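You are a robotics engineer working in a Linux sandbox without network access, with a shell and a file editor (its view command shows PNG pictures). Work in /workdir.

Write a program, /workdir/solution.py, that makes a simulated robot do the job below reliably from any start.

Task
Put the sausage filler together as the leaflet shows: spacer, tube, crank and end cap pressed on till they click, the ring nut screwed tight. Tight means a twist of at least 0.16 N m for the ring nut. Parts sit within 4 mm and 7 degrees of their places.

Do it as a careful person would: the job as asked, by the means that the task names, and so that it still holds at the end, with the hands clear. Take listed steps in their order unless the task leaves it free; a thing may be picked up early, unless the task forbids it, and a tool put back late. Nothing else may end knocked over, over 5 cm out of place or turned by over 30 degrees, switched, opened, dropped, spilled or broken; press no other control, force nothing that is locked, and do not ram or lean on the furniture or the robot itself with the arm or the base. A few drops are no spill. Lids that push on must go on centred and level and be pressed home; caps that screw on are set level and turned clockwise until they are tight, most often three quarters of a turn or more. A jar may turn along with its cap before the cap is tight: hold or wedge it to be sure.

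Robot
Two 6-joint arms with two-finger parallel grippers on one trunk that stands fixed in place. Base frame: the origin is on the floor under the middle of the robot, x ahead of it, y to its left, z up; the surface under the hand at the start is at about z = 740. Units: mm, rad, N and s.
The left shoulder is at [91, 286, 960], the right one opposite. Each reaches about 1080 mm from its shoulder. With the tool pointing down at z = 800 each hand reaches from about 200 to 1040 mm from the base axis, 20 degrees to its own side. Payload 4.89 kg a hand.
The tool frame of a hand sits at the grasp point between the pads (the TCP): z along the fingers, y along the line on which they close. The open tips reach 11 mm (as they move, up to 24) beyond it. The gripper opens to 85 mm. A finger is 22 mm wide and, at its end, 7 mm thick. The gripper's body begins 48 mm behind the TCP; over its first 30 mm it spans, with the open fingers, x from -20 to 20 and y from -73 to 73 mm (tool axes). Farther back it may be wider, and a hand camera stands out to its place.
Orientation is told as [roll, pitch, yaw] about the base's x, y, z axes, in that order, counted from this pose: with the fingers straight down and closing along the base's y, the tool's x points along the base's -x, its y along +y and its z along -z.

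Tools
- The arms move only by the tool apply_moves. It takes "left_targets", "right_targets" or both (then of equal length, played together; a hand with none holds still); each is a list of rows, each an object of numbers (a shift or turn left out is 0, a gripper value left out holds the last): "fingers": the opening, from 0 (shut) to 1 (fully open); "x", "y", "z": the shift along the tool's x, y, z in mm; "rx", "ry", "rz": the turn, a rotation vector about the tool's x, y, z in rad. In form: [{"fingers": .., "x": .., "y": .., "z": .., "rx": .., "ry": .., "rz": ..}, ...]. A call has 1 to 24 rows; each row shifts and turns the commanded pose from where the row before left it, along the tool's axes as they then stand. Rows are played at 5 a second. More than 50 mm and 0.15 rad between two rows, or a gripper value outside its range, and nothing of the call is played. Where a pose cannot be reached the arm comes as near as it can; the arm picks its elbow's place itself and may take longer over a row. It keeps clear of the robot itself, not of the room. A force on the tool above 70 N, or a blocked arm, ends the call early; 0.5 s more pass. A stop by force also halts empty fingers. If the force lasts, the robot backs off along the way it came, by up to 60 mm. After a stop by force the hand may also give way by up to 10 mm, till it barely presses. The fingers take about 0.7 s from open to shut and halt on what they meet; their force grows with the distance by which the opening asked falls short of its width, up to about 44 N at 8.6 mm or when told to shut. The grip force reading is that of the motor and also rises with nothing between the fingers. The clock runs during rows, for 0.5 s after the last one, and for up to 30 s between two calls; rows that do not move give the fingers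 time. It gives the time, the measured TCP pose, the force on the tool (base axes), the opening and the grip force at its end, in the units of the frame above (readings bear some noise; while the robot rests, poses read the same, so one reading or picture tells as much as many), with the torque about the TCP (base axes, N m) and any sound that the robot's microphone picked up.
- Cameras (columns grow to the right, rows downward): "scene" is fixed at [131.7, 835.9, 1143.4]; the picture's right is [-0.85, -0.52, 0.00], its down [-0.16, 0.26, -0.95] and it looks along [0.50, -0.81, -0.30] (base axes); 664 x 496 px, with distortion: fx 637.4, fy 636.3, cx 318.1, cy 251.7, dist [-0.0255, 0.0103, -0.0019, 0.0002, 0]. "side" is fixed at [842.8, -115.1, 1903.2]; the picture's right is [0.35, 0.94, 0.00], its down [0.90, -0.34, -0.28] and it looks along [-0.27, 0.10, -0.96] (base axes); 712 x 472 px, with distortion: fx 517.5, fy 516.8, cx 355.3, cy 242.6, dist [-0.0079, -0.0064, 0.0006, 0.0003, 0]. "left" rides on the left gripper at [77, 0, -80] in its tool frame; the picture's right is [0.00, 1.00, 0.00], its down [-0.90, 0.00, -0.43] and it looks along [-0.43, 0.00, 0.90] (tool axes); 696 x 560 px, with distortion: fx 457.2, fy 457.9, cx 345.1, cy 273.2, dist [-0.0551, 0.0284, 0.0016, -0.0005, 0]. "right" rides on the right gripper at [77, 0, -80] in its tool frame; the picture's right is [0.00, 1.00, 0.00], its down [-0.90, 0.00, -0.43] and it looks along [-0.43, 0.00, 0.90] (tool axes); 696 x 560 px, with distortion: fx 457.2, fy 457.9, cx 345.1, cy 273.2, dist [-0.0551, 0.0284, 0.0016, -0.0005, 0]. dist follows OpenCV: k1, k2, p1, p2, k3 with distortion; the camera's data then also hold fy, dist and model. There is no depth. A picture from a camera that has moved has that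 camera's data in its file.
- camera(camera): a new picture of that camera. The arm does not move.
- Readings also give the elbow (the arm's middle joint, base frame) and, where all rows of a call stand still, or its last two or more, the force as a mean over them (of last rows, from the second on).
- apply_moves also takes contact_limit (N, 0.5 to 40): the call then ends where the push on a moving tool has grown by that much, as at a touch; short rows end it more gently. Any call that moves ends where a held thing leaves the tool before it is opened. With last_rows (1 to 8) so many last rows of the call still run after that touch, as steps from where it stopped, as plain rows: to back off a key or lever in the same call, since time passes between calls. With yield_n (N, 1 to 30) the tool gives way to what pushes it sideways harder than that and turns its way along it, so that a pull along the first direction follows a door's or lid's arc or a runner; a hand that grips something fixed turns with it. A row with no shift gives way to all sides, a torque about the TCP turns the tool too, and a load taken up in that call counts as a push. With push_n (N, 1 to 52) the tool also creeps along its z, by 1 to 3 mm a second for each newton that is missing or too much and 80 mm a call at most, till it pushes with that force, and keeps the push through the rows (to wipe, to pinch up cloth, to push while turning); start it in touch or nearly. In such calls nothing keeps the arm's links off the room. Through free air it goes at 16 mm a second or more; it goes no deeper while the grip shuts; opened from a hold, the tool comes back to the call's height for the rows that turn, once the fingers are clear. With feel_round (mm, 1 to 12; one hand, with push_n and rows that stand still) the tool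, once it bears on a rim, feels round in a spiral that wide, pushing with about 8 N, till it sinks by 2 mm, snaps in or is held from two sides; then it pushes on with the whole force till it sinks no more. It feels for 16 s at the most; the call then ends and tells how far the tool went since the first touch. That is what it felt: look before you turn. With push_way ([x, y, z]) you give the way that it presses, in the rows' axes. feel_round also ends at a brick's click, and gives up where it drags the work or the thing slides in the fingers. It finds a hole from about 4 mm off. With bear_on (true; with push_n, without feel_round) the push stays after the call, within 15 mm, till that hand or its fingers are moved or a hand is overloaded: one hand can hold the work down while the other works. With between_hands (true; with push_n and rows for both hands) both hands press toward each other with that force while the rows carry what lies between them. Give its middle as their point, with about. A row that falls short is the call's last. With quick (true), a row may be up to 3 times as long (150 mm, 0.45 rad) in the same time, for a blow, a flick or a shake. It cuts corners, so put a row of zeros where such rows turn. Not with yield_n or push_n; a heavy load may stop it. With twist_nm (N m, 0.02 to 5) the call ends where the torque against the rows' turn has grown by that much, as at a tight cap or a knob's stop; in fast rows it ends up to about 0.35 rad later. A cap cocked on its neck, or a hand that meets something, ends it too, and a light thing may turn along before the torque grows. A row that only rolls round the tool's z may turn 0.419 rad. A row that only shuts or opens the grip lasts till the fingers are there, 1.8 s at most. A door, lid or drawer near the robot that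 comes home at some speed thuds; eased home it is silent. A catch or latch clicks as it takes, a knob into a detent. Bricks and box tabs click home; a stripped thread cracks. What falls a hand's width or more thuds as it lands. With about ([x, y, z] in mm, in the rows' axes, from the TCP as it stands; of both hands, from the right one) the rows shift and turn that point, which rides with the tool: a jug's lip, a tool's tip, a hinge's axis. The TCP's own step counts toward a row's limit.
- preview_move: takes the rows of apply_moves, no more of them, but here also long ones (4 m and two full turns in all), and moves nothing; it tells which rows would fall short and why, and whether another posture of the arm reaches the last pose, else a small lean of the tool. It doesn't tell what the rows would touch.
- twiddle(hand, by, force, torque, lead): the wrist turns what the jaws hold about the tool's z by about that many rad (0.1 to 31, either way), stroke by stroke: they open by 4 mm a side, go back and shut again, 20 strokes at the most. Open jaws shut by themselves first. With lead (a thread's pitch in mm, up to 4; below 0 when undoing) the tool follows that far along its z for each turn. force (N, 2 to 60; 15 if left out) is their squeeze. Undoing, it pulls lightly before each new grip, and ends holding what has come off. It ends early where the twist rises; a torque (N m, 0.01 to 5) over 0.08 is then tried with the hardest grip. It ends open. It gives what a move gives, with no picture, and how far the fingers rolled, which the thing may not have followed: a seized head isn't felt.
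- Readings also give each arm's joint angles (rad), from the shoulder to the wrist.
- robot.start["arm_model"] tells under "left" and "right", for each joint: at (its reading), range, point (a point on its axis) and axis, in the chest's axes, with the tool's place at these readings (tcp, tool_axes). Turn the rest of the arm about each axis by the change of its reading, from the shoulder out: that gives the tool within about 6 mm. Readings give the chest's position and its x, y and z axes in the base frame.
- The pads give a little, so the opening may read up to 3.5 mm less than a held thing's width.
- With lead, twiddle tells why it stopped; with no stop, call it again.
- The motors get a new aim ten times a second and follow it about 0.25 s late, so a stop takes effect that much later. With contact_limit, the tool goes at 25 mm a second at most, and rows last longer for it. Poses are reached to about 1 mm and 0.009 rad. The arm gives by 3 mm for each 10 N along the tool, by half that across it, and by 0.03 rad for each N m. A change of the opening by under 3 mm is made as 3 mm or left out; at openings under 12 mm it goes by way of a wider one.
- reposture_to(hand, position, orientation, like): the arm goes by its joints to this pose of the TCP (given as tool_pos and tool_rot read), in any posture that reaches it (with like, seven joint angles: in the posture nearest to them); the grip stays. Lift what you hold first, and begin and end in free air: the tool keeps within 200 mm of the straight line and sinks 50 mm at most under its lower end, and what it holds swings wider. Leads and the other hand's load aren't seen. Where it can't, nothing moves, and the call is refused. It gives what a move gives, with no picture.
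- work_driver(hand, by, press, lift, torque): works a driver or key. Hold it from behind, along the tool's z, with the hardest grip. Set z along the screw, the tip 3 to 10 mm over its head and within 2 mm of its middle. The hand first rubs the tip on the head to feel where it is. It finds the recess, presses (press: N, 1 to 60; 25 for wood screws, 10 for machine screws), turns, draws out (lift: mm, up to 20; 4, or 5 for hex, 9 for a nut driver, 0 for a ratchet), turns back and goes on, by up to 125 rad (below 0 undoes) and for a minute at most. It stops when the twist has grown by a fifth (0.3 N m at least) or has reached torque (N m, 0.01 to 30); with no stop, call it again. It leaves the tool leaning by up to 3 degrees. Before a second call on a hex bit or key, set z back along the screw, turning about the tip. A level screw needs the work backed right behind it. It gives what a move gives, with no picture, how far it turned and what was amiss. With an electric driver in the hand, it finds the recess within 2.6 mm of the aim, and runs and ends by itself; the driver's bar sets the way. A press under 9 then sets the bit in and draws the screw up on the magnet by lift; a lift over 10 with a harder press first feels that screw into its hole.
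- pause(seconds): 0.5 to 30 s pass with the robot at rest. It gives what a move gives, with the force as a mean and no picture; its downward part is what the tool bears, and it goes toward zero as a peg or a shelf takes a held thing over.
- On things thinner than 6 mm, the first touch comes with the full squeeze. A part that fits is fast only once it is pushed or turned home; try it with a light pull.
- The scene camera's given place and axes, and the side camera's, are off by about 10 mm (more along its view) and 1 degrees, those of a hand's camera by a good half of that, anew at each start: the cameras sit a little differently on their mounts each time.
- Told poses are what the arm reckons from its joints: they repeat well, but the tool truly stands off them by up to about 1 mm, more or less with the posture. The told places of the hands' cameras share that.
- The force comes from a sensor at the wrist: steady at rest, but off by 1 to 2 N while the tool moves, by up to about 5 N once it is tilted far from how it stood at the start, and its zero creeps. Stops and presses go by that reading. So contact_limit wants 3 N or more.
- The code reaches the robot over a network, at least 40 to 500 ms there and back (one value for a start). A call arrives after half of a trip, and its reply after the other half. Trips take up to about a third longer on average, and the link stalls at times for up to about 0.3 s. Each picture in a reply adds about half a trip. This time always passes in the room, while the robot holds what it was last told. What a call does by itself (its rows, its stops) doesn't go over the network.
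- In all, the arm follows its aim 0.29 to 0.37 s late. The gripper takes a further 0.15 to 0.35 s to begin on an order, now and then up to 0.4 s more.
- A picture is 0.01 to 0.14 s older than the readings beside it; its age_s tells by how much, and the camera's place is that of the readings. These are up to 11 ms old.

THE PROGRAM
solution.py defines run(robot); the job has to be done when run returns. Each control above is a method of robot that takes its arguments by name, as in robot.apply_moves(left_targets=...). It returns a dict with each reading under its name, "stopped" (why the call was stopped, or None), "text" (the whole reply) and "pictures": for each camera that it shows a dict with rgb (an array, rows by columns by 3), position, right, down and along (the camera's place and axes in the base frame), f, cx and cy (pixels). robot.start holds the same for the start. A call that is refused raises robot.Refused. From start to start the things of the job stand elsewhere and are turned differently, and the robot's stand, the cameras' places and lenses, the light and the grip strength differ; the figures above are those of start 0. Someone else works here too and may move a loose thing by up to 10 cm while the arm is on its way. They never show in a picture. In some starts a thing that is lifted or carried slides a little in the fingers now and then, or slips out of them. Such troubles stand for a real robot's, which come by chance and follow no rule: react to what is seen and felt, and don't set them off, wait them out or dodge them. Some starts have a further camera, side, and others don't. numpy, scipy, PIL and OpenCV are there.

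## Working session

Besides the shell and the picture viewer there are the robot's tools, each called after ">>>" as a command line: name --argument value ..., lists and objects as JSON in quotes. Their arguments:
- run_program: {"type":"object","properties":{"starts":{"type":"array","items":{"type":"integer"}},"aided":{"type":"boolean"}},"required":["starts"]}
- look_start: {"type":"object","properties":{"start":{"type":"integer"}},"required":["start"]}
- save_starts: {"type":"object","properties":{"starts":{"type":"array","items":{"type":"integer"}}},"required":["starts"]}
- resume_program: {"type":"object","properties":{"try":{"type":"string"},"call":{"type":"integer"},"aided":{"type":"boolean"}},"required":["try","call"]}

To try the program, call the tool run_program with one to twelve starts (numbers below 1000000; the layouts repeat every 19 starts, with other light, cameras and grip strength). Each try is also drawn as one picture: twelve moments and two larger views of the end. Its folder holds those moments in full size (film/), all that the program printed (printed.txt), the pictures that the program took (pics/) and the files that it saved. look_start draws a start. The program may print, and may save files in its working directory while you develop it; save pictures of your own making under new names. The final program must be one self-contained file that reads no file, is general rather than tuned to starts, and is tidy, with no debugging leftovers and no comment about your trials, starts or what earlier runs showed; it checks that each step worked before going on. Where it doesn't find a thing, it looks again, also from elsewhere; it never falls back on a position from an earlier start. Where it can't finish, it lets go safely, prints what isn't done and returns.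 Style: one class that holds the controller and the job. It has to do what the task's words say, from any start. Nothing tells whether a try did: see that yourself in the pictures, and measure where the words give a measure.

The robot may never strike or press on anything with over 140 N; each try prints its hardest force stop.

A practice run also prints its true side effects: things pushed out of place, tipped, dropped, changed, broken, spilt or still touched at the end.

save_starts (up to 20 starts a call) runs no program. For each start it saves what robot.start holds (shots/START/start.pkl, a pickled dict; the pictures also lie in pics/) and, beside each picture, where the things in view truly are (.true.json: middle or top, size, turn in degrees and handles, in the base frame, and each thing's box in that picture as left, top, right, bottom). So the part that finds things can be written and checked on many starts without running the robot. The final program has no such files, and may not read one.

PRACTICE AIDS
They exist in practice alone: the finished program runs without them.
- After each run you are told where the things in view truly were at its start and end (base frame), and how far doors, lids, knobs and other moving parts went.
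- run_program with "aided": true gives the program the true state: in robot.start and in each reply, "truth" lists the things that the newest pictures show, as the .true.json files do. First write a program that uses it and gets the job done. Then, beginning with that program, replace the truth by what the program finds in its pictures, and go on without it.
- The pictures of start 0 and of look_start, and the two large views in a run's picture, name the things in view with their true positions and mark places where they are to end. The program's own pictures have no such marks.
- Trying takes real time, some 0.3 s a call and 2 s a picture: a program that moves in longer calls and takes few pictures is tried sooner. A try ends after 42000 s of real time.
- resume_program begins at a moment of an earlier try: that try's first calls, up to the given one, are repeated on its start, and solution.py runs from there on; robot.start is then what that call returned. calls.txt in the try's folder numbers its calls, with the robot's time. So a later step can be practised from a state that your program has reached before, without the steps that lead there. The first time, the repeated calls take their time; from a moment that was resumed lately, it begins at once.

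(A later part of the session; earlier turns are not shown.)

```bash
cd /workdir; ls; wc -l src/*.py job.py
```

```text
HUSH
__pycache__
brief.py
build.sh
dev.py
devjob.py
devtools.py
dims.py
ed.py
exp_chaos.py
exp_drop.py
fits.py
job.py
kin.py
lib0.py
meas.py
pics
py
runs
shapes0.py
shots
solution.py
src
start0
tmp
topview.py
vis.py
   215 src/a_geometry.py
   273 src/b_pictures.py
   237 src/c_models.py
   805 src/d_job.py
  1530 job.py
  3060 total
```

```bash
cd /workdir; cat src/a_geometry.py src/b_pictures.py
```

```text
"""Puts the sausage filler together, step by step as its leaflet shows.

Every part has a small solid model. The hand cameras find the parts by matching the models' edges, and the same
models keep the hands clear of what lies about. Lengths are in mm, and angles in degrees unless they are the robot's.
"""
import functools
import itertools
from types import SimpleNamespace as Data

import cv2
import numpy as np
from scipy.optimize import least_squares
from scipy.spatial import cKDTree
from scipy.spatial.transform import Rotation

EX, EY, EZ = np.eye(3)
SAME = np.eye(4)
TABLE = 740


# ---------------------------------------------------------------- poses (4 x 4)

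def length(v):
    return np.linalg.norm(v, axis=-1)


def unit(v):
    return np.asarray(v, float) / (length(v)[..., None] + 1e-12)


def pose(place=(0, 0, 0), axes=np.eye(3)):
    T = np.eye(4)
    T[:3, :3], T[:3, 3] = axes, place
    return T


def shift(x=0, y=0, z=0):
    return pose((x, y, z))


def turn(axis, degrees):
    return pose(axes=cv2.Rodrigues(np.radians(degrees) * unit(axis))[0])


def twist(v):
    """The pose for a shift and a rotation vector."""
    return pose(v[:3], cv2.Rodrigues(np.array(v[3:], float))[0])


def untwist(T):
    return np.r_[T[:3, 3], Rotation.from_matrix(T[:3, :3]).as_rotvec()]


def inv(T):
    return pose(-T[:3, :3].T @ T[:3, 3], T[:3, :3].T)


def moved(T, points):
    return np.asarray(points, float) @ T[:3, :3].T + T[:3, 3]


def frame(z, y, place=(0, 0, 0)):
    """The pose with this z axis and with its y axis as near as can be to y."""
    z = unit(z)
    x = unit(np.cross(y, z))
    return pose(place, np.c_[x, np.cross(z, x), z])


def angle(a, b):
    return np.degrees(np.arccos(np.clip(unit(a) @ unit(b), -1, 1)))


def heading(v):
    return np.degrees(np.arctan2(v[1], v[0]))


def along_path(start, waypoints, stride=45.0, swing=0.14):
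    """The poses on straight lines from start through the waypoints, at most a stride and a swing (rad) apart."""
    poses = []
    for end in waypoints:
        step = untwist(inv(start) @ end)
        count = int(max(length(step[:3]) / stride, length(step[3:]) / swing)) + 1
        poses += [start @ twist(step * (i + 1) / count) for i in range(count)]
        start = end
    return poses


# ---------------------------------------------------------------- solids

def changed(data, **news):
    return Data(**{**vars(data), **news})


def lathe(section, at=SAME, soft=()):
    """A turned solid round the z of `at`; the soft corners of its (r, z) section show no edge."""
    a = np.array(section, float)
    b = np.roll(a, -1, 0)
    normals = unit((b - a)[:, ::-1] * (1, -1))
    normals *= np.sign(np.sum(a[:, 0] * b[:, 1] - a[:, 1] * b[:, 0]))
    return Data(kind="lathe", a=a, b=b, normals=normals, at=at, back=inv(at), soft=soft)


def block(x, y, z, at=SAME):
    lo, hi = np.sort(np.array([x, y, z], float)).T
    return Data(kind="block", lo=lo, hi=hi, at=at, back=inv(at))


def ring(radius, at):
    """A circle that shows as an edge and fills no room."""
    return Data(kind="ring", radius=radius, at=at, back=inv(at))


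def circle_samples(r, z, step):
    count = max(12, int(2 * np.pi * r / step))
    t = np.arange(count) * 2 * np.pi / count
    return np.c_[r * np.cos(t), r * np.sin(t), z + 0 * t], np.c_[-np.sin(t), np.cos(t), 0 * t]


def line_samples(p, q, step):
    count = int(length(q - p) / step + 0.5)
    return p + (np.arange(count)[:, None] + 0.5) / max(count, 1) * (q - p), np.tile(unit(q - p), (count, 1))


def solid_edges(solid, eye, step):
    """Points and tangents on the edges and outlines of a solid, for an eye at this place."""
    eye = moved(solid.back, eye)
    runs = []
    if solid.kind == "ring":
        runs.append(circle_samples(solid.radius, 0, step))
    elif solid.kind == "lathe":
        far, bearing = np.hypot(*eye[:2]), np.arctan2(eye[1], eye[0])
        for i, ((r, z), (r2, z2), (nr, nz)) in enumerate(zip(solid.a, solid.b, solid.normals)):
            if r > 0:
                points, tangents = circle_samples(r, z, step)
                if i in solid.soft:
                    facing = solid.normals[[i - 1, i]] @ [points[:, :2] @ eye[:2] / r - r, eye[2] - points[:, 2]]
                    edge = facing[0] * facing[1] < 0
                    points, tangents = points[edge], tangents[edge]
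                runs.append((points, tangents))
            if nr > 0.05:
                cosine = (r * nr - nz * (eye[2] - z)) / (nr * max(far, 1e-6))
                for side in (-1, 1) if abs(cosine) < 1 else ():
                    t = bearing + side * np.arccos(cosine)
                    out = np.array([np.cos(t), np.sin(t), 0])
                    runs.append(line_samples(r * out + z * EZ, r2 * out + z2 * EZ, step))
    else:
        for axis, high in itertools.product(range(3), ((0, 0), (0, 1), (1, 0), (1, 1))):
            p, q = (np.where(np.insert(high, axis, end), solid.hi, solid.lo) for end in (0, 1))
            runs.append(line_samples(p, q, step))
    points, tangents = (np.vstack(run) for run in zip(*runs))
    return moved(solid.at, points), tangents @ solid.at[:3, :3].T


def hidden_by(solid, points, eye):
    """Which of the points the solid hides from the eye."""
    if solid.kind == "ring":
        return np.zeros(len(points), bool)
    p = moved(solid.back, points)
    d = moved(solid.back, eye) - p
    far, d = length(d), unit(d) + 1e-12
    if solid.kind == "block":
        t = np.sort([(solid.lo + 0.02 - p) / d, (solid.hi - 0.02 - p) / d], 0)
        return np.minimum(t[1].min(1), far) > np.maximum(t[0].max(1), 0.3)
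    nr, nz = solid.normals.T
    offset = np.sum(solid.normals * solid.a, 1) - nz * p[:, 2:]
    slope = -nz * d[:, 2:]
    a = nr ** 2 * np.sum(d[:, :2] ** 2, 1)[:, None] - slope ** 2 + 1e-14
    b = nr ** 2 * np.sum(d[:, :2] * p[:, :2], 1)[:, None] - slope * offset
    c = nr ** 2 * np.sum(p[:, :2] ** 2, 1)[:, None] - offset ** 2
    square = np.where(nr == 0, 0, b * b - a * c)
    lo, hi = np.minimum(solid.a, solid.b) - 1e-3, np.maximum(solid.a, solid.b) + 1e-3
    hidden = np.zeros(len(p), bool)
    for sign in (-1, 1):
        t = (-b + sign * np.sqrt(np.abs(square))) / a
        r = np.hypot(p[:, :1] + t * d[:, :1], p[:, 1:2] + t * d[:, 1:2])
        z = p[:, 2:] + t * d[:, 2:]
        hidden |= np.any((square >= 0) & (t > 0.3) & (t < far[:, None]) & (r >= lo[:, 0]) & (r <= hi[:, 0])
                         & (z >= lo[:, 1]) & (z <= hi[:, 1]), 1)
    return hidden


def distance_to(solid, points):
    """How far the points are from a solid; below zero inside it."""
    if solid.kind == "ring":
        return np.full(len(points), np.inf)
    p = moved(solid.back, points)
    if solid.kind == "block":
        out = np.maximum(solid.lo - p, p - solid.hi)
        return length(np.maximum(out, 0)) + np.minimum(out.max(1), 0)
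    p = np.c_[length(p[:, :2]), p[:, 2]][:, None]
    run = solid.b - solid.a
    t = np.clip(np.sum((p - solid.a) * run, 2) / np.sum(run * run, 1), 0, 1)
    crossed = (((solid.a[:, 1] > p[..., 1]) != (solid.b[:, 1] > p[..., 1]))
               & (solid.a[:, 0] + (p[..., 1] - solid.a[:, 1]) * run[:, 0] / (run[:, 1] + 1e-12) > p[..., 0]))
    return length(p - solid.a - t[..., None] * run).min(1) * np.where(crossed.sum(1) % 2, -1, 1)


def shape(solids, hull=()):
    """A thing made of solids. Those of its hull fill room and hide what is behind them, but show no edges."""
    bulk = [*solids, *hull]
    cloud = np.vstack([solid_edges(changed(solid, soft=()), eye, 7.0)[0] for solid in bulk for eye in 1e4 * np.eye(3)])
    cloud = cloud[np.unique(np.round(cloud / 3), axis=0, return_index=True)[1]]
    middle = (cloud.min(0) + cloud.max(0)) / 2
    return Data(solids=solids, bulk=bulk, cloud=cloud, middle=middle, radius=length(cloud - middle).max() + 5)


def joined(items):
    """One shape from several, each at its pose."""
    def placed(solid, T):
        return changed(solid, at=T @ solid.at, back=inv(T @ solid.at))

    return shape([placed(solid, T) for thing, T in items for solid in thing.solids],
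                 [placed(solid, T) for thing, T in items for solid in thing.bulk[len(thing.solids):]])


# ---------------------------------------------------------------- pictures

def make_view(picture, mount, screens):
    """A picture with its camera's pose; screens are the (shape, pose) pairs that stood in its way."""
    axes = np.array([picture[key] for key in ("right", "down", "along")]).T
    told = pose(picture["position"], Rotation.from_matrix(axes).as_matrix())
    rgb = np.asarray(picture["rgb"], np.float32)
    image = cv2.GaussianBlur(rgb * float(150 / max(np.percentile(rgb, 90), 1)), (0, 0), 0.7)
    return Data(told=told, eye=told @ mount, image=image, screens=screens, maps=None, levels=None,
                f=np.array([picture["f"], picture["fy"]]), dist=np.array(picture["dist"], float),
                centre=np.array([picture["cx"], picture["cy"]]), size=np.array(rgb.shape[1::-1]))


def to_pixels(view, points):
    """Pixels of points that are given in the camera's frame."""
    z = np.maximum(points[..., 2], 1.0)
    x, y = np.clip(points[..., 0] / z, -1.5, 1.5), np.clip(points[..., 1] / z, -1.5, 1.5)
    k1, k2, p1, p2, _ = view.dist
    r2 = x * x + y * y
    gain = 1 + r2 * (k1 + k2 * r2)
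    return np.stack([x * gain + 2 * p1 * x * y + p2 * (r2 + 2 * x * x),
                     y * gain + 2 * p2 * x * y + p1 * (r2 + 2 * y * y)], -1) * view.f + view.centre


def project(view, points):
    return to_pixels(view, moved(inv(view.eye), points))


def sample(image, pixels):
    pixels = pixels.astype(np.float32)
    return cv2.remap(image, pixels[..., 0], pixels[..., 1], cv2.INTER_LINEAR, borderMode=cv2.BORDER_REPLICATE)


def in_sight(view, points, screens):
    """Which of the points (base frame) lie in the picture and behind no screen."""
    pixels, eye = project(view, points), view.eye[:3, 3]
    seen = np.all((pixels > 4) & (pixels < view.size - 5), 1)
    rays = unit(points - eye)
    for thing, T in [*view.screens, *screens]:
        near = seen & (length(np.cross(rays, moved(T, thing.middle) - eye)) < thing.radius)
        for solid in thing.bulk if near.any() else ():
            seen[near] &= ~hidden_by(solid, moved(inv(T), points[near]), moved(inv(T), eye))
    return seen


def outline(thing, eye, step):
    return [np.vstack(run) for run in zip(*(solid_edges(solid, eye, step) for solid in thing.solids))]


def edges(thing, T, view, screens=(), step=2.0):
    """Edge points and tangents (in the thing's frame) that the view shows of a thing at pose T."""
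    points, tangents = outline(thing, moved(inv(T), view.eye[:3, 3]), step)
    seen = in_sight(view, moved(T, points), [(thing, T), *screens])
    return points[seen], tangents[seen]


def pixel_normals(view, T, points, tangents):
    """Pixels of a thing's edge points, the edges' normals there, and how little each is foreshortened."""
    pixels = project(view, moved(T, points))
    along = project(view, moved(T, points + 0.1 * tangents)) - pixels
    full = 0.1 * view.f[0] / length(moved(T, points) - view.eye[:3, 3])
    return pixels, unit(along)[:, ::-1] * (1, -1), np.minimum(length(along) / full, 1)


def clearness(slope, brightness):
    """From 0 for grain or shading to 1 for a plain edge."""
    level = (slope / (2.5 + 0.025 * brightness)) ** 3
    return level / (1 + level)


def find_edges(view, pixels, normals, reach):
    """For each point the offset (px) along its normal to the likeliest edge, and that edge's clearness."""
    offsets = np.arange(-np.ceil(reach) - 1, np.ceil(reach) + 1.1, 0.5)
    line = pixels[:, None] + offsets[:, None] * normals[:, None]
    side = (normals[:, ::-1] * (1, -1))[:, None]
    profile = sum(sample(view.image, line + k * side) for k in (-1.5, 0, 1.5)) / 3
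    slope = length(profile[:, 2:] - profile[:, :-2])
    before, here, after = slope[:, :-2], slope[:, 1:-1], slope[:, 2:]
    clear = clearness(here, profile[:, 2:-2].mean(2)) * ((here >= before) & (here > after))
    where = offsets[2:-2] + 0.25 * (before - after) / np.minimum(before - 2 * here + after, -1e-6)
    best = np.argmax(clear * here ** 0.3 * np.exp(-0.5 * (offsets[2:-2] / (0.7 * reach)) ** 2), 1)
    rows = np.arange(len(best))
    return np.clip(where[rows, best], -reach - 1, reach + 1), clear[rows, best]


def edge_field(image):
    """For each pixel: how clear an edge runs through it, and the direction (rad) of that edge's normal."""
    gx, gy = (cv2.Sobel(image, cv2.CV_32F, *order, scale=1 / 8) for order in ((1, 0), (0, 1)))
    xx, xy, yy = (cv2.GaussianBlur(np.sum(a * b, 2), (0, 0), 0.8) for a, b in ((gx, gx), (gx, gy), (gy, gy)))
    slope = np.sqrt(np.hypot(xx - yy, 2 * xy))
    clear = clearness(slope, image.mean(2)) * np.minimum(slope / (cv2.blur(slope, (7, 7)) + 0.1), 1.5) / 1.5
    return clear, np.arctan2(2 * xy, xx - yy) / 2


def edge_maps(image):
    """For each of eight directions of the normal: how clear an edge runs through or near each pixel."""
    clear, way = edge_field(image)
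    return np.array([cv2.GaussianBlur(cv2.dilate(clear * np.maximum(np.cos(2 * way - k * np.pi / 4), 0) ** 2,
                                                 np.ones((3, 3))), (0, 0), 1) for k in range(8)])


def direction_bins(normals):
    return np.round(np.arctan2(normals[:, 1], normals[:, 0]) * 8 / np.pi).astype(int) % 8


def peaks(scores, count, apart):
    """The (row, column) places of the highest local maxima."""
    scores = np.asarray(scores, np.float32)
    places = np.argwhere(scores >= cv2.dilate(scores, np.ones((2 * apart + 1,) * 2)))
    return places[np.argsort(-scores[tuple(places.T)])[:count]]


def fit(thing, guess, views, pivot, spread, screens=()):
    """The pose near a guess at which a thing's edges suit the views best, and the share of them that is seen there.

    spread tells how far the guess may be off: three shifts along and three turns about the axes of the pivot. The
    thing may also look a little bigger or smaller than its model, so that its size counts for little as a distance.
    """
    sigma = np.r_[spread[:3], np.radians(spread[3:]), min(0.008, 0.25 / thing.radius)]

    def posed(x):
        return pivot @ twist(x[:6] * sigma[:6]) @ inv(pivot) @ guess

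    def swollen(x):
        gain = x[6] * sigma[6]
        return posed(x) @ pose(-gain * thing.middle, (1 + gain) * np.eye(3))

    def slopes(view, x, points):
        pixels = project(view, moved(swollen(x), points))
        return np.stack([project(view, moved(swollen(x + d), points)) - pixels for d in 1e-3 * np.eye(7)], -1) * 1e3

    def first_tries(view):
        points, tangents = edges(thing, guess, view, screens, max(2.0, thing.radius / 25))
        if len(points) < 10:
            return []
        if view.maps is None:
            view.maps = edge_maps(view.image)
        pixels, normals, _ = pixel_normals(view, guess, points, tangents)
        gain = slopes(view, np.zeros(7), points).mean(0)
        du, dv = (np.linspace(-reach, reach, min(int(reach) + 1, 45) | 1) for reach in 3 * length(gain))
        u, v = (np.clip(pixels[:, i, None] + d + 0.5, 0, view.size[i] - 1).astype(int) for i, d in enumerate((du, dv)))
        scores = view.maps[direction_bins(normals)[:, None, None], v[:, :, None], u[:, None, :]].mean(0)
        return [np.linalg.pinv(gain) @ (du[j], dv[i]) for i, j in peaks(scores, 2, 2)]

    def refined(x):
        for i, reach in enumerate((8, 6, 4, 3, 2.5, 2, 1.5, 1.5)):
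            if i in (0, 4):
                outlines = [(view, *edges(thing, posed(x), view, screens)) for view in views]
            normal, pull, shares = np.eye(7), -x, []
            for view, points, tangents in (each for each in outlines if len(each[1]) > 10):
                pixels, normals, weights = pixel_normals(view, swollen(x), points, tangents)
                offsets, clear = find_edges(view, pixels, normals, reach)
                J = np.einsum("nk,nkj->nj", normals, slopes(view, x, points))
                trust = weights * clear / (1 + (offsets / (0.6 * reach)) ** 2) * 25 / (100 + weights.sum())
                normal, pull = normal + J.T @ (J * trust[:, None]), pull + J.T @ (trust * offsets)
                shares.append(np.sum(weights * clear * np.exp(-0.5 * (offsets / 1.2) ** 2)) / (weights.sum() + 5))
            x = x + np.linalg.solve(normal, pull)
        return x, shares or [0.0]

    x, shares = max((refined(x) for x in [np.zeros(7), *first_tries(views[-1])]),
                    key=lambda result: np.mean(result[1]) - 0.004 * result[0] @ result[0])
    return Data(pose=posed(x), swollen=swollen(x), share=np.mean(shares), least=min(shares))


def find_mount(thing, guess, views, mount):
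    """Where a camera is, seen from where it is told to be, from its views of a thing that stands on the table.

    Gives that mount, the thing's pose, and how many of the views bear them out.
    """
    level = shift(*guess[:2, 3], TABLE) @ turn(EZ, heading(guess[:, 0]))
    x = np.r_[untwist(mount), np.zeros(6)]

    def misses(x):
        rows = [(to_pixels(view, moved(inv(view.told @ twist(x[:6])) @ level @ twist(x[6:]), points)) - pixels).ravel()
                * weight for view, points, pixels, weight in seen]
        return np.concatenate([*rows, x / (6, 6, 6, 0.015, 0.015, 0.015, 30, 30, 0.7, 0.002, 0.002, 0.2)])

    for spread in (8, 3, 1.5):
        T, seen = level @ twist(x[6:]), []
        for view in views:
            view.eye = view.told @ twist(x[:6])
            found = fit(thing, T, [view], T @ shift(*thing.middle), spread * np.array([1, 1, 1, 0.2, 0.2, 0.3]))
            if found.share > 0.5:
                points = edges(thing, found.pose, view)[0]
                weight = 5 * found.share ** 3 / np.sqrt(len(points))
                seen.append((view, points, project(view, moved(found.swollen, points)), weight))
        x = least_squares(misses, x, x_scale="jac").x
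    return twist(x[:6]), level @ twist(x[6:]), len(seen)


def lettering(thing, T, line, views):
    """How much the brightness flickers along a line of points on a thing."""
    flicker = []
    for view in views:
        seen = in_sight(view, moved(T, line), [(thing, T)])
        green = np.log(sample(view.image, project(view, moved(T, line))[None])[0, :, 1] + 20)
        flicker += list(np.abs(np.diff(green))[seen[1:] & seen[:-1]])
    return np.sum(flicker) / (len(flicker) + 1)


# ---------------------------------------------------------------- searching the table

CELL = 2.5
LAYER = 4
MARGIN = 90    # cells round a chart that only serve the outlines of things near its border


def level_edges(view):
    """A picture of the view's edges, taken as level: vectors at twice their normals' headings; then colour, weight."""
    clear, way = edge_field(view.image)
    x, y = np.meshgrid(*((np.arange(n) - c) / f for n, c, f in zip(view.size, view.centre, view.f)))
    across = np.tensordot(view.eye[:3, :3], [np.cos(way), np.sin(way), -np.cos(way) * x - np.sin(way) * y], 1)
    twice = 2 * np.radians(heading(across))
    image = np.dstack([clear * np.cos(twice), clear * np.sin(twice), np.log(view.image + 8), np.ones_like(way)])
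    return cv2.GaussianBlur(image.astype(np.float32), (0, 0), 1.8)


def uncovered(view, things):
    """1 for the pixels that show none of the things, else 0."""
    free = np.pad(np.ones(view.size[::-1] - 2, np.float32), 1)
    for thing, T in things:
        for solid in thing.solids:
            points = moved(inv(view.eye) @ T, solid_edges(changed(solid, soft=()), 1e4 * EZ, 6.0)[0])
            if np.any(points[:, 2] > 20):
                corners = cv2.convexHull(to_pixels(view, points[points[:, 2] > 20]).astype(np.int32))
                cv2.fillConvexPoly(free, corners, 0)
    return cv2.erode(free, np.ones((11, 11)))


def make_chart(views, low, high, known):
    """What the views agree on over a rectangle of the table, known things left out: layer(k) holds it k layers up."""
    for view in views:
        view.levels = level_edges(view) if view.levels is None else view.levels
    images = [view.levels * uncovered(view, [*view.screens, *known])[..., None] for view in views]
    x, y = (np.arange(a - MARGIN * CELL, b + MARGIN * CELL, CELL) for a, b in zip(low, high))
    few = np.stack(np.meshgrid(x[2::5], y[2::5], TABLE, indexing="ij"), -1)[:, :, 0]

    @functools.cache
    def layer(k):
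        total = sum(sample(image, cv2.resize(project(view, few + k * LAYER * EZ), None, fx=5, fy=5))
                    for view, image in zip(views, images))
        return np.moveaxis(total[..., :5] / np.maximum(total[..., 5:], (1.5, 1.5, 0.01, 0.01, 0.01)), 2, 0).astype("f4")

    return Data(layer=layer, low=np.array(low), size=np.array(few.shape[:2]) * 5 - 2 * MARGIN)


def search(chart, thing, rest):
    """The three poses on the chart at which a thing is likeliest to lie on this rest, each with its score."""
    @functools.cache
    def tinted(k):
        return np.clip(np.tensordot(thing.tint[:3], chart.layer(k)[2:], 1) - thing.tint[3], -0.3, 0.3) - 0.3

    eye = moved(inv(rest), (1, 2, 2000))
    points, tangents = outline(thing, eye, max(4.0, thing.radius / 9))
    hidden = np.any([hidden_by(solid, points, eye) for solid in thing.bulk], 0)
    points, tangents = moved(rest, points), tangents @ rest[:3, :3].T
    shown = ~hidden & (np.abs(tangents[:, 2]) < 0.75)
    total = np.sum(length(tangents[~hidden, :2])) + 3
    span = 360 if abs(rest[2, 2]) < 0.99 else thing.period
    best, yaws = np.full(chart.size, -np.inf), np.zeros(chart.size)
    for yaw in np.arange(-span / 2, span / 2 + 0.1, 360 / thing.radius):
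        cells = np.round(moved(turn(EZ, yaw), points[shown]) / (CELL, CELL, LAYER)).astype(int) + (MARGIN, MARGIN, 0)
        twice = 2 * np.radians(yaw + heading(tangents[shown].T))
        scores = np.zeros(chart.size, np.float32)
        for (a, b, k), cos, sin in zip(cells.tolist(), np.cos(twice).tolist(), np.sin(twice).tolist()):
            window = np.s_[a:a + chart.size[0], b:b + chart.size[1]]
            scores -= cos * chart.layer(k)[0][window] + sin * chart.layer(k)[1][window]
            if thing.tint:
                scores += 0.5 * tinted(k)[window]
        scores /= total
        best, yaws = np.maximum(best, scores), np.where(scores > best, yaw, yaws)
    return [(shift(*(chart.low + CELL * cell), TABLE) @ turn(EZ, yaws[tuple(cell)]) @ rest, best[tuple(cell)])
            for cell in peaks(best, 3, 3)]
```

```bash
cd /workdir; cat src/c_models.py
```

```text
# ---------------------------------------------------------------- the robot's body

SIDES = {"left": 1, "right": -1}
DOWN = frame(-EZ, EY)
CAMERA = frame((-0.43, 0, 0.903), (-1, 0, 0), (77, 0, -80))
GIVE = np.array([0.15, 0.15, 0.3])    # mm per N along the tool's axes


def tip_reach(opening):
    """How far the fingertips stand out beyond the tool's origin."""
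    return np.interp(opening, (0, 25, 45, 60, 72, 85), (24.1, 23.9, 21.7, 19.1, 15.8, 10.7))


def hand_shape(opening):
    half, tip = opening / 2, tip_reach(opening)
    solids = [block((-21, 21), (-39, 39), (-85, -47)), lathe([(0, -270), (41, -270), (41, -84), (0, -84)])]
    for s in (-1, 1):
        solids += [block((-12, 12), (s * (half - 1), s * (half + 8)), (tip - 39, tip + 1)),
                   block((-15, 15), (s * (half + 2), s * (half + 18)), (tip - 50, tip - 8)),
                   block((-20, 20), (s * (0.5 * half + 7), s * (0.45 * half + 55)), (tip - 100, tip - 43))]
    return shape(solids)


def hand_balls(opening):
    """Balls (x, y, z, radius) that fill the hand, in the tool's frame."""
    half, tip = opening / 2, tip_reach(opening)
    balls = [(0, -18, -68, 22), (0, 18, -68, 22), (0, 0, -105, 45), (0, 0, -150, 44), (0, 0, -195, 44),
             (-40, 0, -103, 25), (55, 0, -105, 18), (83, 0, -92, 27)]
    for s in (-1, 1):
        balls += [(x, s * (half + 3.2), tip - z, 3.1) for x in (-8, -2.7, 2.7, 8) for z in (3, 8, 14, 21, 29)]
        balls += [(x, s * (half + 10), tip - z, 7) for x in (-6, 6) for z in (17, 30, 44)]
        balls += [(x, s * (0.47 * half + y), tip - z, 11) for x in (-9, 9) for y in (20, 43) for z in (54, 76)]
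    return np.array(balls)


def posture(hand, poses):
    """For tool poses: how far the arm is from its limits (above zero is inside), and balls that fill its wrist."""
    side = SIDES[hand]
    x, y, z, place = np.moveaxis(np.asarray(poses)[:, :3], 2, 0)
    wrist = place - 242 * z
    out = wrist - (60, 420 * side, 960)
    pan = np.arctan2(out[:, 1], out[:, 0]) + side * np.arcsin(np.minimum(134 / length(out[:, :2]), 1))
    across = np.c_[-np.sin(pan), np.cos(pan), 0 * pan]
    link = np.cross(z, across)
    bend, link = length(link), unit(link)
    stretch = length(out - 100 * link + 134 * side * across)
    roll = np.arctan2(np.sum(y * link, 1), -np.sum(x * link, 1))
    margins = np.c_[(805 - stretch) / 40, (stretch - 190) / 40, (wrist[:, 0] - 355) / 20, (bend - 0.3) / 0.1,
                    (2.98 - np.abs(roll)) / 0.25]
    centres = [wrist + 15 * link, *(wrist - 100 * link + side * k * across for k in (-10, 65, 140))]
    return margins, np.stack([np.c_[centre, np.full(len(centre), 68)] for centre in centres], 1)


# ---------------------------------------------------------------- the parts

TRAY_FLOOR = 4
AXIAL = frame(EX, EY)


def grip(lean, z, width, pad, spare=14, turns=range(0, 360, 15), at=SAME):
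    """A way to take a part across the z of `at`, turned about it by any of the turns.

    The hand leans from that axis toward its x, the camera trailing. The axis' point z lies on a point of the pads:
    pad tells how far that is from their middle and from their tips.
    """
    lean = np.radians(lean)
    tool = frame((-np.sin(lean), 0, -np.cos(lean)), EY, (0, 0, z)) @ shift(-pad[0], 0, pad[1] - tip_reach(width))
    return [Data(tool=at @ turn(EZ, a) @ tool, unturned=at @ tool, point=moved(at, (0, 0, z)), way=-at[:3, 2],
                 width=width, opening=width + spare) for a in turns]


def across(z, width, depth, leans=(90, 60), **options):
    """Grips round the point z of a part's axis, with the hand leaning toward either end."""
    return [g for flip in (0, 180) for lean in leans
            for g in grip(lean, 0, width, (0, depth), at=shift(z=z) @ turn(EX, flip), **options)]


def squat(height, width):
    """Grips on a short round part, whichever way up it is."""
    inset = max(0, 26 - width) + 1
    return [*across(height / 2, width, 5, (90,)),
            *(g for at in (SAME, shift(z=height) @ turn(EX, 180))
              for g in (*grip(0, 2, width, (0, 0), at=at), *grip(30, 2, width, CORNER, at=at),
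                        *grip(60, 1.5 + inset, width, (inset - 11, 0), at=at)))]


def part(solids, hull=(), hand=None, seat=SAME, entry=0, stop=0, clicks=False, grips=(), handles=(), shoves=(),
         rests=(SAME,), laid_out=1, period=0, tint=None):
    """A part of the filler, in a frame in which it goes on along -z.

    seat is its pose in the barrel's frame, entry how far from there it first meets the others, and stop how near the
    fingers can bring it. It is put on with one of its grips and pushed further with one of its shoves; its handles
    only serve to lay it down anew. The rests are its ways to lie, the handiest first; it is laid out on one of the
    first laid_out of them. period is the turn about z after which it is the same again (0 for a round part). A tint
    weighs the logs of red, green and blue, and tells what their sum should be at least.
    """
    thing = shape(solids, hull)
    rests = [grounded(thing, T) for T in rests]
    handles = [*handles, *grips]
    for handle in handles:
        handle.level = handle.tool if period else handle.unturned
        balls = hand_balls(handle.opening)
        handle.rank = min([len(rests)] + [i for i, T in enumerate(rests) if T[2] @ handle.level[:, 2] < -0.3
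                                          and np.all(moved(T @ handle.level, balls[:, :3])[:, 2] > balls[:, 3] - 1)])
    return Data(**vars(thing), hand=hand, seat=seat, entry=entry, stop=stop, clicks=clicks, grips=grips,
                handles=handles, shoves=shoves, rests=rests, laid_out=rests[:laid_out], period=period, tint=tint)


def grounded(thing, T):
    """The pose T, shifted so that the thing stands over the origin."""
    return shift(*-moved(T, thing.middle)[:2], -moved(T, thing.cloud)[:, 2].min()) @ T


def tumbles(thing, step):
    """A part's rests, and all the ways in which it may lean on something, some degrees apart."""
    return [*thing.rests, *(grounded(thing, turn(EY, -tilt) @ turn(EZ, roll)) for tilt in np.arange(0, 181, step)
                            for roll in np.arange(0, thing.period or 1, step / max(np.sin(np.radians(tilt)), 0.01)))]


def tray(hand, cradles):
    rims = [*(block((162.5 * s, 164.6 * s), (-115, 115), (4, 12)) for s in (-1, 1)),
            *(block((-145, 145), (132.3 * s, 134.6 * s), (4, 12)) for s in (-1, 1))]
    return part(rims, [block((-163, 163), (-133, 133), (0, TRAY_FLOOR)), *cradles], hand, period=40)


def at_front(x):
    return frame(-EX, EY, (x, 0, 0))


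def at_rear(x):
    return frame(EX, -EY, (x, 0, 0))


CORNER = (-11, 0)
ON_STAND = shift(4, 0, 128.5)    # the barrel's frame, seen from the stand
LABEL = [(x, -44, 14) for x in range(-45, 45)]
NECK = shift(x=4)
PITCH = 2.5
HANDLE = shift(x=73)
LYING = turn(EY, -90)
ANY_WAY_UP = [SAME, LYING, turn(EY, 180)]
PARTS = {
    "stand": part(
        [block((-79.8, 79.8), (-64.8, 64.8), (6.9, 13.7)), block((-20, 20), (-20, 20), (13.7, 70)),
         *(block((12.7 * s, 20 * s), (-20, 20), (70, 100)) for s in (-1, 1)),
         *(block((-12.7, 12.7), (12.7 * s, 20 * s), (70, 100)) for s in (-1, 1)),
         *(ring(3.5, frame(EY, EZ, (0, 20.03 * s, 84))) for s in (-1, 1))],
        hull=[block((-76, 76), (-61, 61), (0, 7))], seat=inv(ON_STAND), period=180, tint=(1, -1, 0, 0.6),
        grips=[g for lean in (0, 20) for g in grip(lean, 78, 40, (0, 18), 30, range(0, 360, 90))]),
    "barrel": part(
        [lathe([(17.6, -44), (22.5, -44), (23, -42), (23, 32.4), (23, 44), (6.5, 44), (6.5, 32.4), (17.6, 32.4)],
               AXIAL, soft=(2,)),
         lathe([(16, 10), (20, 10), (20, 69.5), (17, 69.5), (16, 68.5)], NECK),
         block((-22, 14), (-16, 16), (-28.5, -22)), block((-16, 8), (-12, 12), (-54, -28.5))],
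        hull=[block((-14, 6), (-10, 10), (-56.5, -54))], hand="right", entry=28, period=360,
        rests=[turn(EX, -92.5), turn(EY, 90), turn(EX, 92.5), LYING],
        grips=[g for lean in (0, 15, 30, 47, 60) for g in grip(lean, 50, 40, (0, 15), 24, range(0, 360, 30), NECK)],
        handles=[g for lean in (90, 55) for g in grip(lean, 38, 45, (0, 8), 16, range(0, 360, 30), at_front(0))],
        shoves=grip(44, 0, 22, CORNER, at=at_rear(44))),
    "lock pin": part(
        [lathe([(0, 0), (1.2, 0), (3, 4), (3, 46), (10, 46), (10, 64), (8, 66), (0, 66)], soft=(2,))],
        hand="left", seat=frame(-EY, -EX, (-4, 26, -44.5)), entry=46, rests=[LYING, turn(EY, 180)],
        grips=grip(60, 50.6, 20, (11, 6), 12), handles=[*across(56, 20, 4, (90,)), *across(30, 6, 2, (55,))],
        stop=20, shoves=grip(60, 69, 0, (-8, 3), 0)),
    "auger": part(
        [lathe([(0, 0), (3, 0), (3, 9), (4.4, 9), (4.4, 23), (6, 23), (6, 47), (16.5, 47), (16.5, 50), (9, 50),
                (9, 115.3), (4, 115.3), (4, 128), (0, 128)])],
        hull=[lathe([(0, 50.5), (17, 50.5), (17, 114), (0, 114)])],
        hand="left", seat=at_front(79), entry=123, rests=[LYING],
        grips=grip(90, 87, 34, (0, 8), 16, range(0, 360, 10)),
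        handles=[*across(64, 34, 6, (90, 60)), *across(100, 34, 6, (90, 60))], stop=51,
        shoves=grip(90, 128, 0, (-11, 7), 0)),
    "spacer": part(
        [lathe([(14.5, 0), (17.2, 0), (17.2, 6), (22.5, 6), (22.5, 16), (15.3, 16), (14.5, 15.2)]),
         lathe([(5.4, 0), (7.7, 0), (7.7, 6.4), (5.4, 6.4)])],
        hand="left", seat=at_front(-38.3), entry=11, clicks=True, rests=ANY_WAY_UP,
        grips=grip(44, 6.3, 45, CORNER), handles=squat(16, 45), shoves=grip(44, 16, 30, CORNER), tint=(-1, 0, 1, 0)),
    "tube": part(
        [lathe([(11, 0), (14, 0), (14, 8.4), (22.5, 8.4), (22.5, 10.7), (13.7, 10.7), (9.5, 76), (7.3, 76)])],
        hand="left", seat=at_front(-46.3), entry=9, clicks=True, rests=[SAME, turn(EY, -101)],
        grips=[*grip(90, 27, 25.5, (0, 8), 14, range(0, 360, 10)), *grip(44, 14, 26.5, CORNER)],
        handles=[*across(27, 25.5, 8, (90,)), *across(45, 23.5, 6, (90, 60, 40))], laid_out=2,
        shoves=grip(44, 10.7, 32, CORNER)),
    "ring nut": part(
        [lathe([(16.6, 26), (27.7, 26), (27.7, 30), (16.6, 30)]), ring(23.4, shift(z=-0.1)), ring(28.8, shift(z=-0.1))],
        hull=[lathe([(23.5, 0), (30, 0), (30, 28), (23.5, 28)])],
        hand="left", seat=at_front(-32.5), entry=90, rests=ANY_WAY_UP, grips=grip(45, 4, 58.5, CORNER, 17),
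        handles=squat(30, 58.5)),
    "thrust collar": part(
        [lathe([(6.9, 0.8), (7.7, 0), (13, 0), (13, 11), (7.7, 11), (6.9, 10.2)])],
        hand="right", seat=at_rear(44), entry=35, rests=ANY_WAY_UP, grips=grip(44, 1.3, 26, CORNER),
        handles=squat(11, 26), tint=(-1, 1, 0, 0)),
    "crank": part(
        [lathe([(5.1, 0), (12, 0), (12, 13.5), (5.1, 13.5)]), block((10, 84), (-6, 6), (1, 9)),
         lathe([(0, 9), (6.7, 9), (10.4, 41), (9.1, 57), (7, 60), (0, 60)], HANDLE, soft=(2, 3, 4))],
        hand="right", seat=at_rear(55.5) @ turn(EZ, 180), entry=24, period=360, clicks=True, laid_out=3,
        rests=[SAME, turn(EY, 3.5) @ turn(EX, 86), turn(EY, 3.5) @ turn(EX, -86)],
        grips=grip(44, 1.8, 24, CORNER, 14, (150, 165, 180, 195, 210)),
        handles=[g for lean in (35, 45, 55, 65, 90, -90)
                 for g in grip(lean, 40, 21, (5, 5), 14, (70, 80, 90, 100, 110, 250, 260, 270, 280, 290), HANDLE)]),
    "end cap": part(
        [lathe([(0, 9), (3.8, 9), (3.8, 0), (11, 0), (11, 16), (9, 18), (0, 18)])],
        hand="right", seat=at_rear(70), entry=9, clicks=True, rests=ANY_WAY_UP, grips=grip(44, 3, 22, CORNER),
        handles=squat(18, 22), shoves=grip(44, 18, 0, CORNER), tint=(-0.33, -0.33, -0.33, -4.3)),
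    "hopper": part(
        [lathe([(20.5, 0), (23.5, 0), (23.5, 18), (52.2, 30), (52.2, 48), (49.6, 48), (49.6, 32), (25.6, 21),
                (17, 21), (16, 20), (16, 18), (20.5, 18)])],
        hand="right", seat=NECK @ shift(z=51.5), entry=18, rests=[SAME, turn(EY, -46), LYING, turn(EY, 180)],
        grips=[g for a in range(0, 360, 15) for side in (-1, 1) for lean in (0, 20)
               for g in grip(lean, 41, 3.5, (0, 6), 20, (0,), turn(EZ, a) @ shift(y=50.5 * side))],
        handles=grip(60, -17, 47, CORNER, at=turn(EX, 180))),
    "pusher": part(
        [lathe([(0, 0), (14, 0), (15, 2), (15, 44), (21, 44), (21, 49), (11, 49), (11, 77), (14, 82), (14, 89),
                (11, 91), (0, 91)], soft=(1, 2, 7, 8, 9, 10))],
        hand="right", seat=NECK @ shift(z=29.5), entry=43, rests=[SAME, turn(EY, -82)],
        grips=[*(g for lean in (0, 20) for g in grip(lean, 85, 28, (0, 12), 20, range(0, 360, 30))),
               *grip(55, 85, 28, (0, 6), 16)],
        handles=[*across(25, 30, 6), *across(85, 28, 6, (90,))]),
}
CRADLED = {
    "lock pin": ("green tray", shift(-60, -60, 23) @ LYING),
    "auger": ("green tray", shift(104.5, -73, 27) @ turn(EZ, -90) @ LYING),
    "barrel": ("orange tray", shift(90, 56, 61.5) @ turn(EZ, -89)),
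}
TRAYS = {
    "green tray": tray("left", [block((-22, 0), (-half, half), (z - 4, z + 4), CRADLED[name][1]) for name, half, z in (
        ("lock pin", 14.4, 56.4), ("lock pin", 7.4, 10.3), ("auger", 21.7, 56.8), ("auger", 21.7, 104.7))]),
    "orange tray": tray("right", [block((-29, 21), (-25, 25), (-60, -31), CRADLED["barrel"][1])]),
}
THINGS = {
    **PARTS, **TRAYS,
    "table": shape([block((0, 1600), (-1000, 1000), (-60, 0))]),
    "leaflet": shape([block((0, 200), (-600, 600), (0, 330), turn(EY, 30))]),    # all the room that it may take
    "unseen": shape([block((300, 1200), (-800, 800), (0, 135))]),               # where parts not yet found may be
}
ROOM = ("table", "leaflet", "unseen")
```

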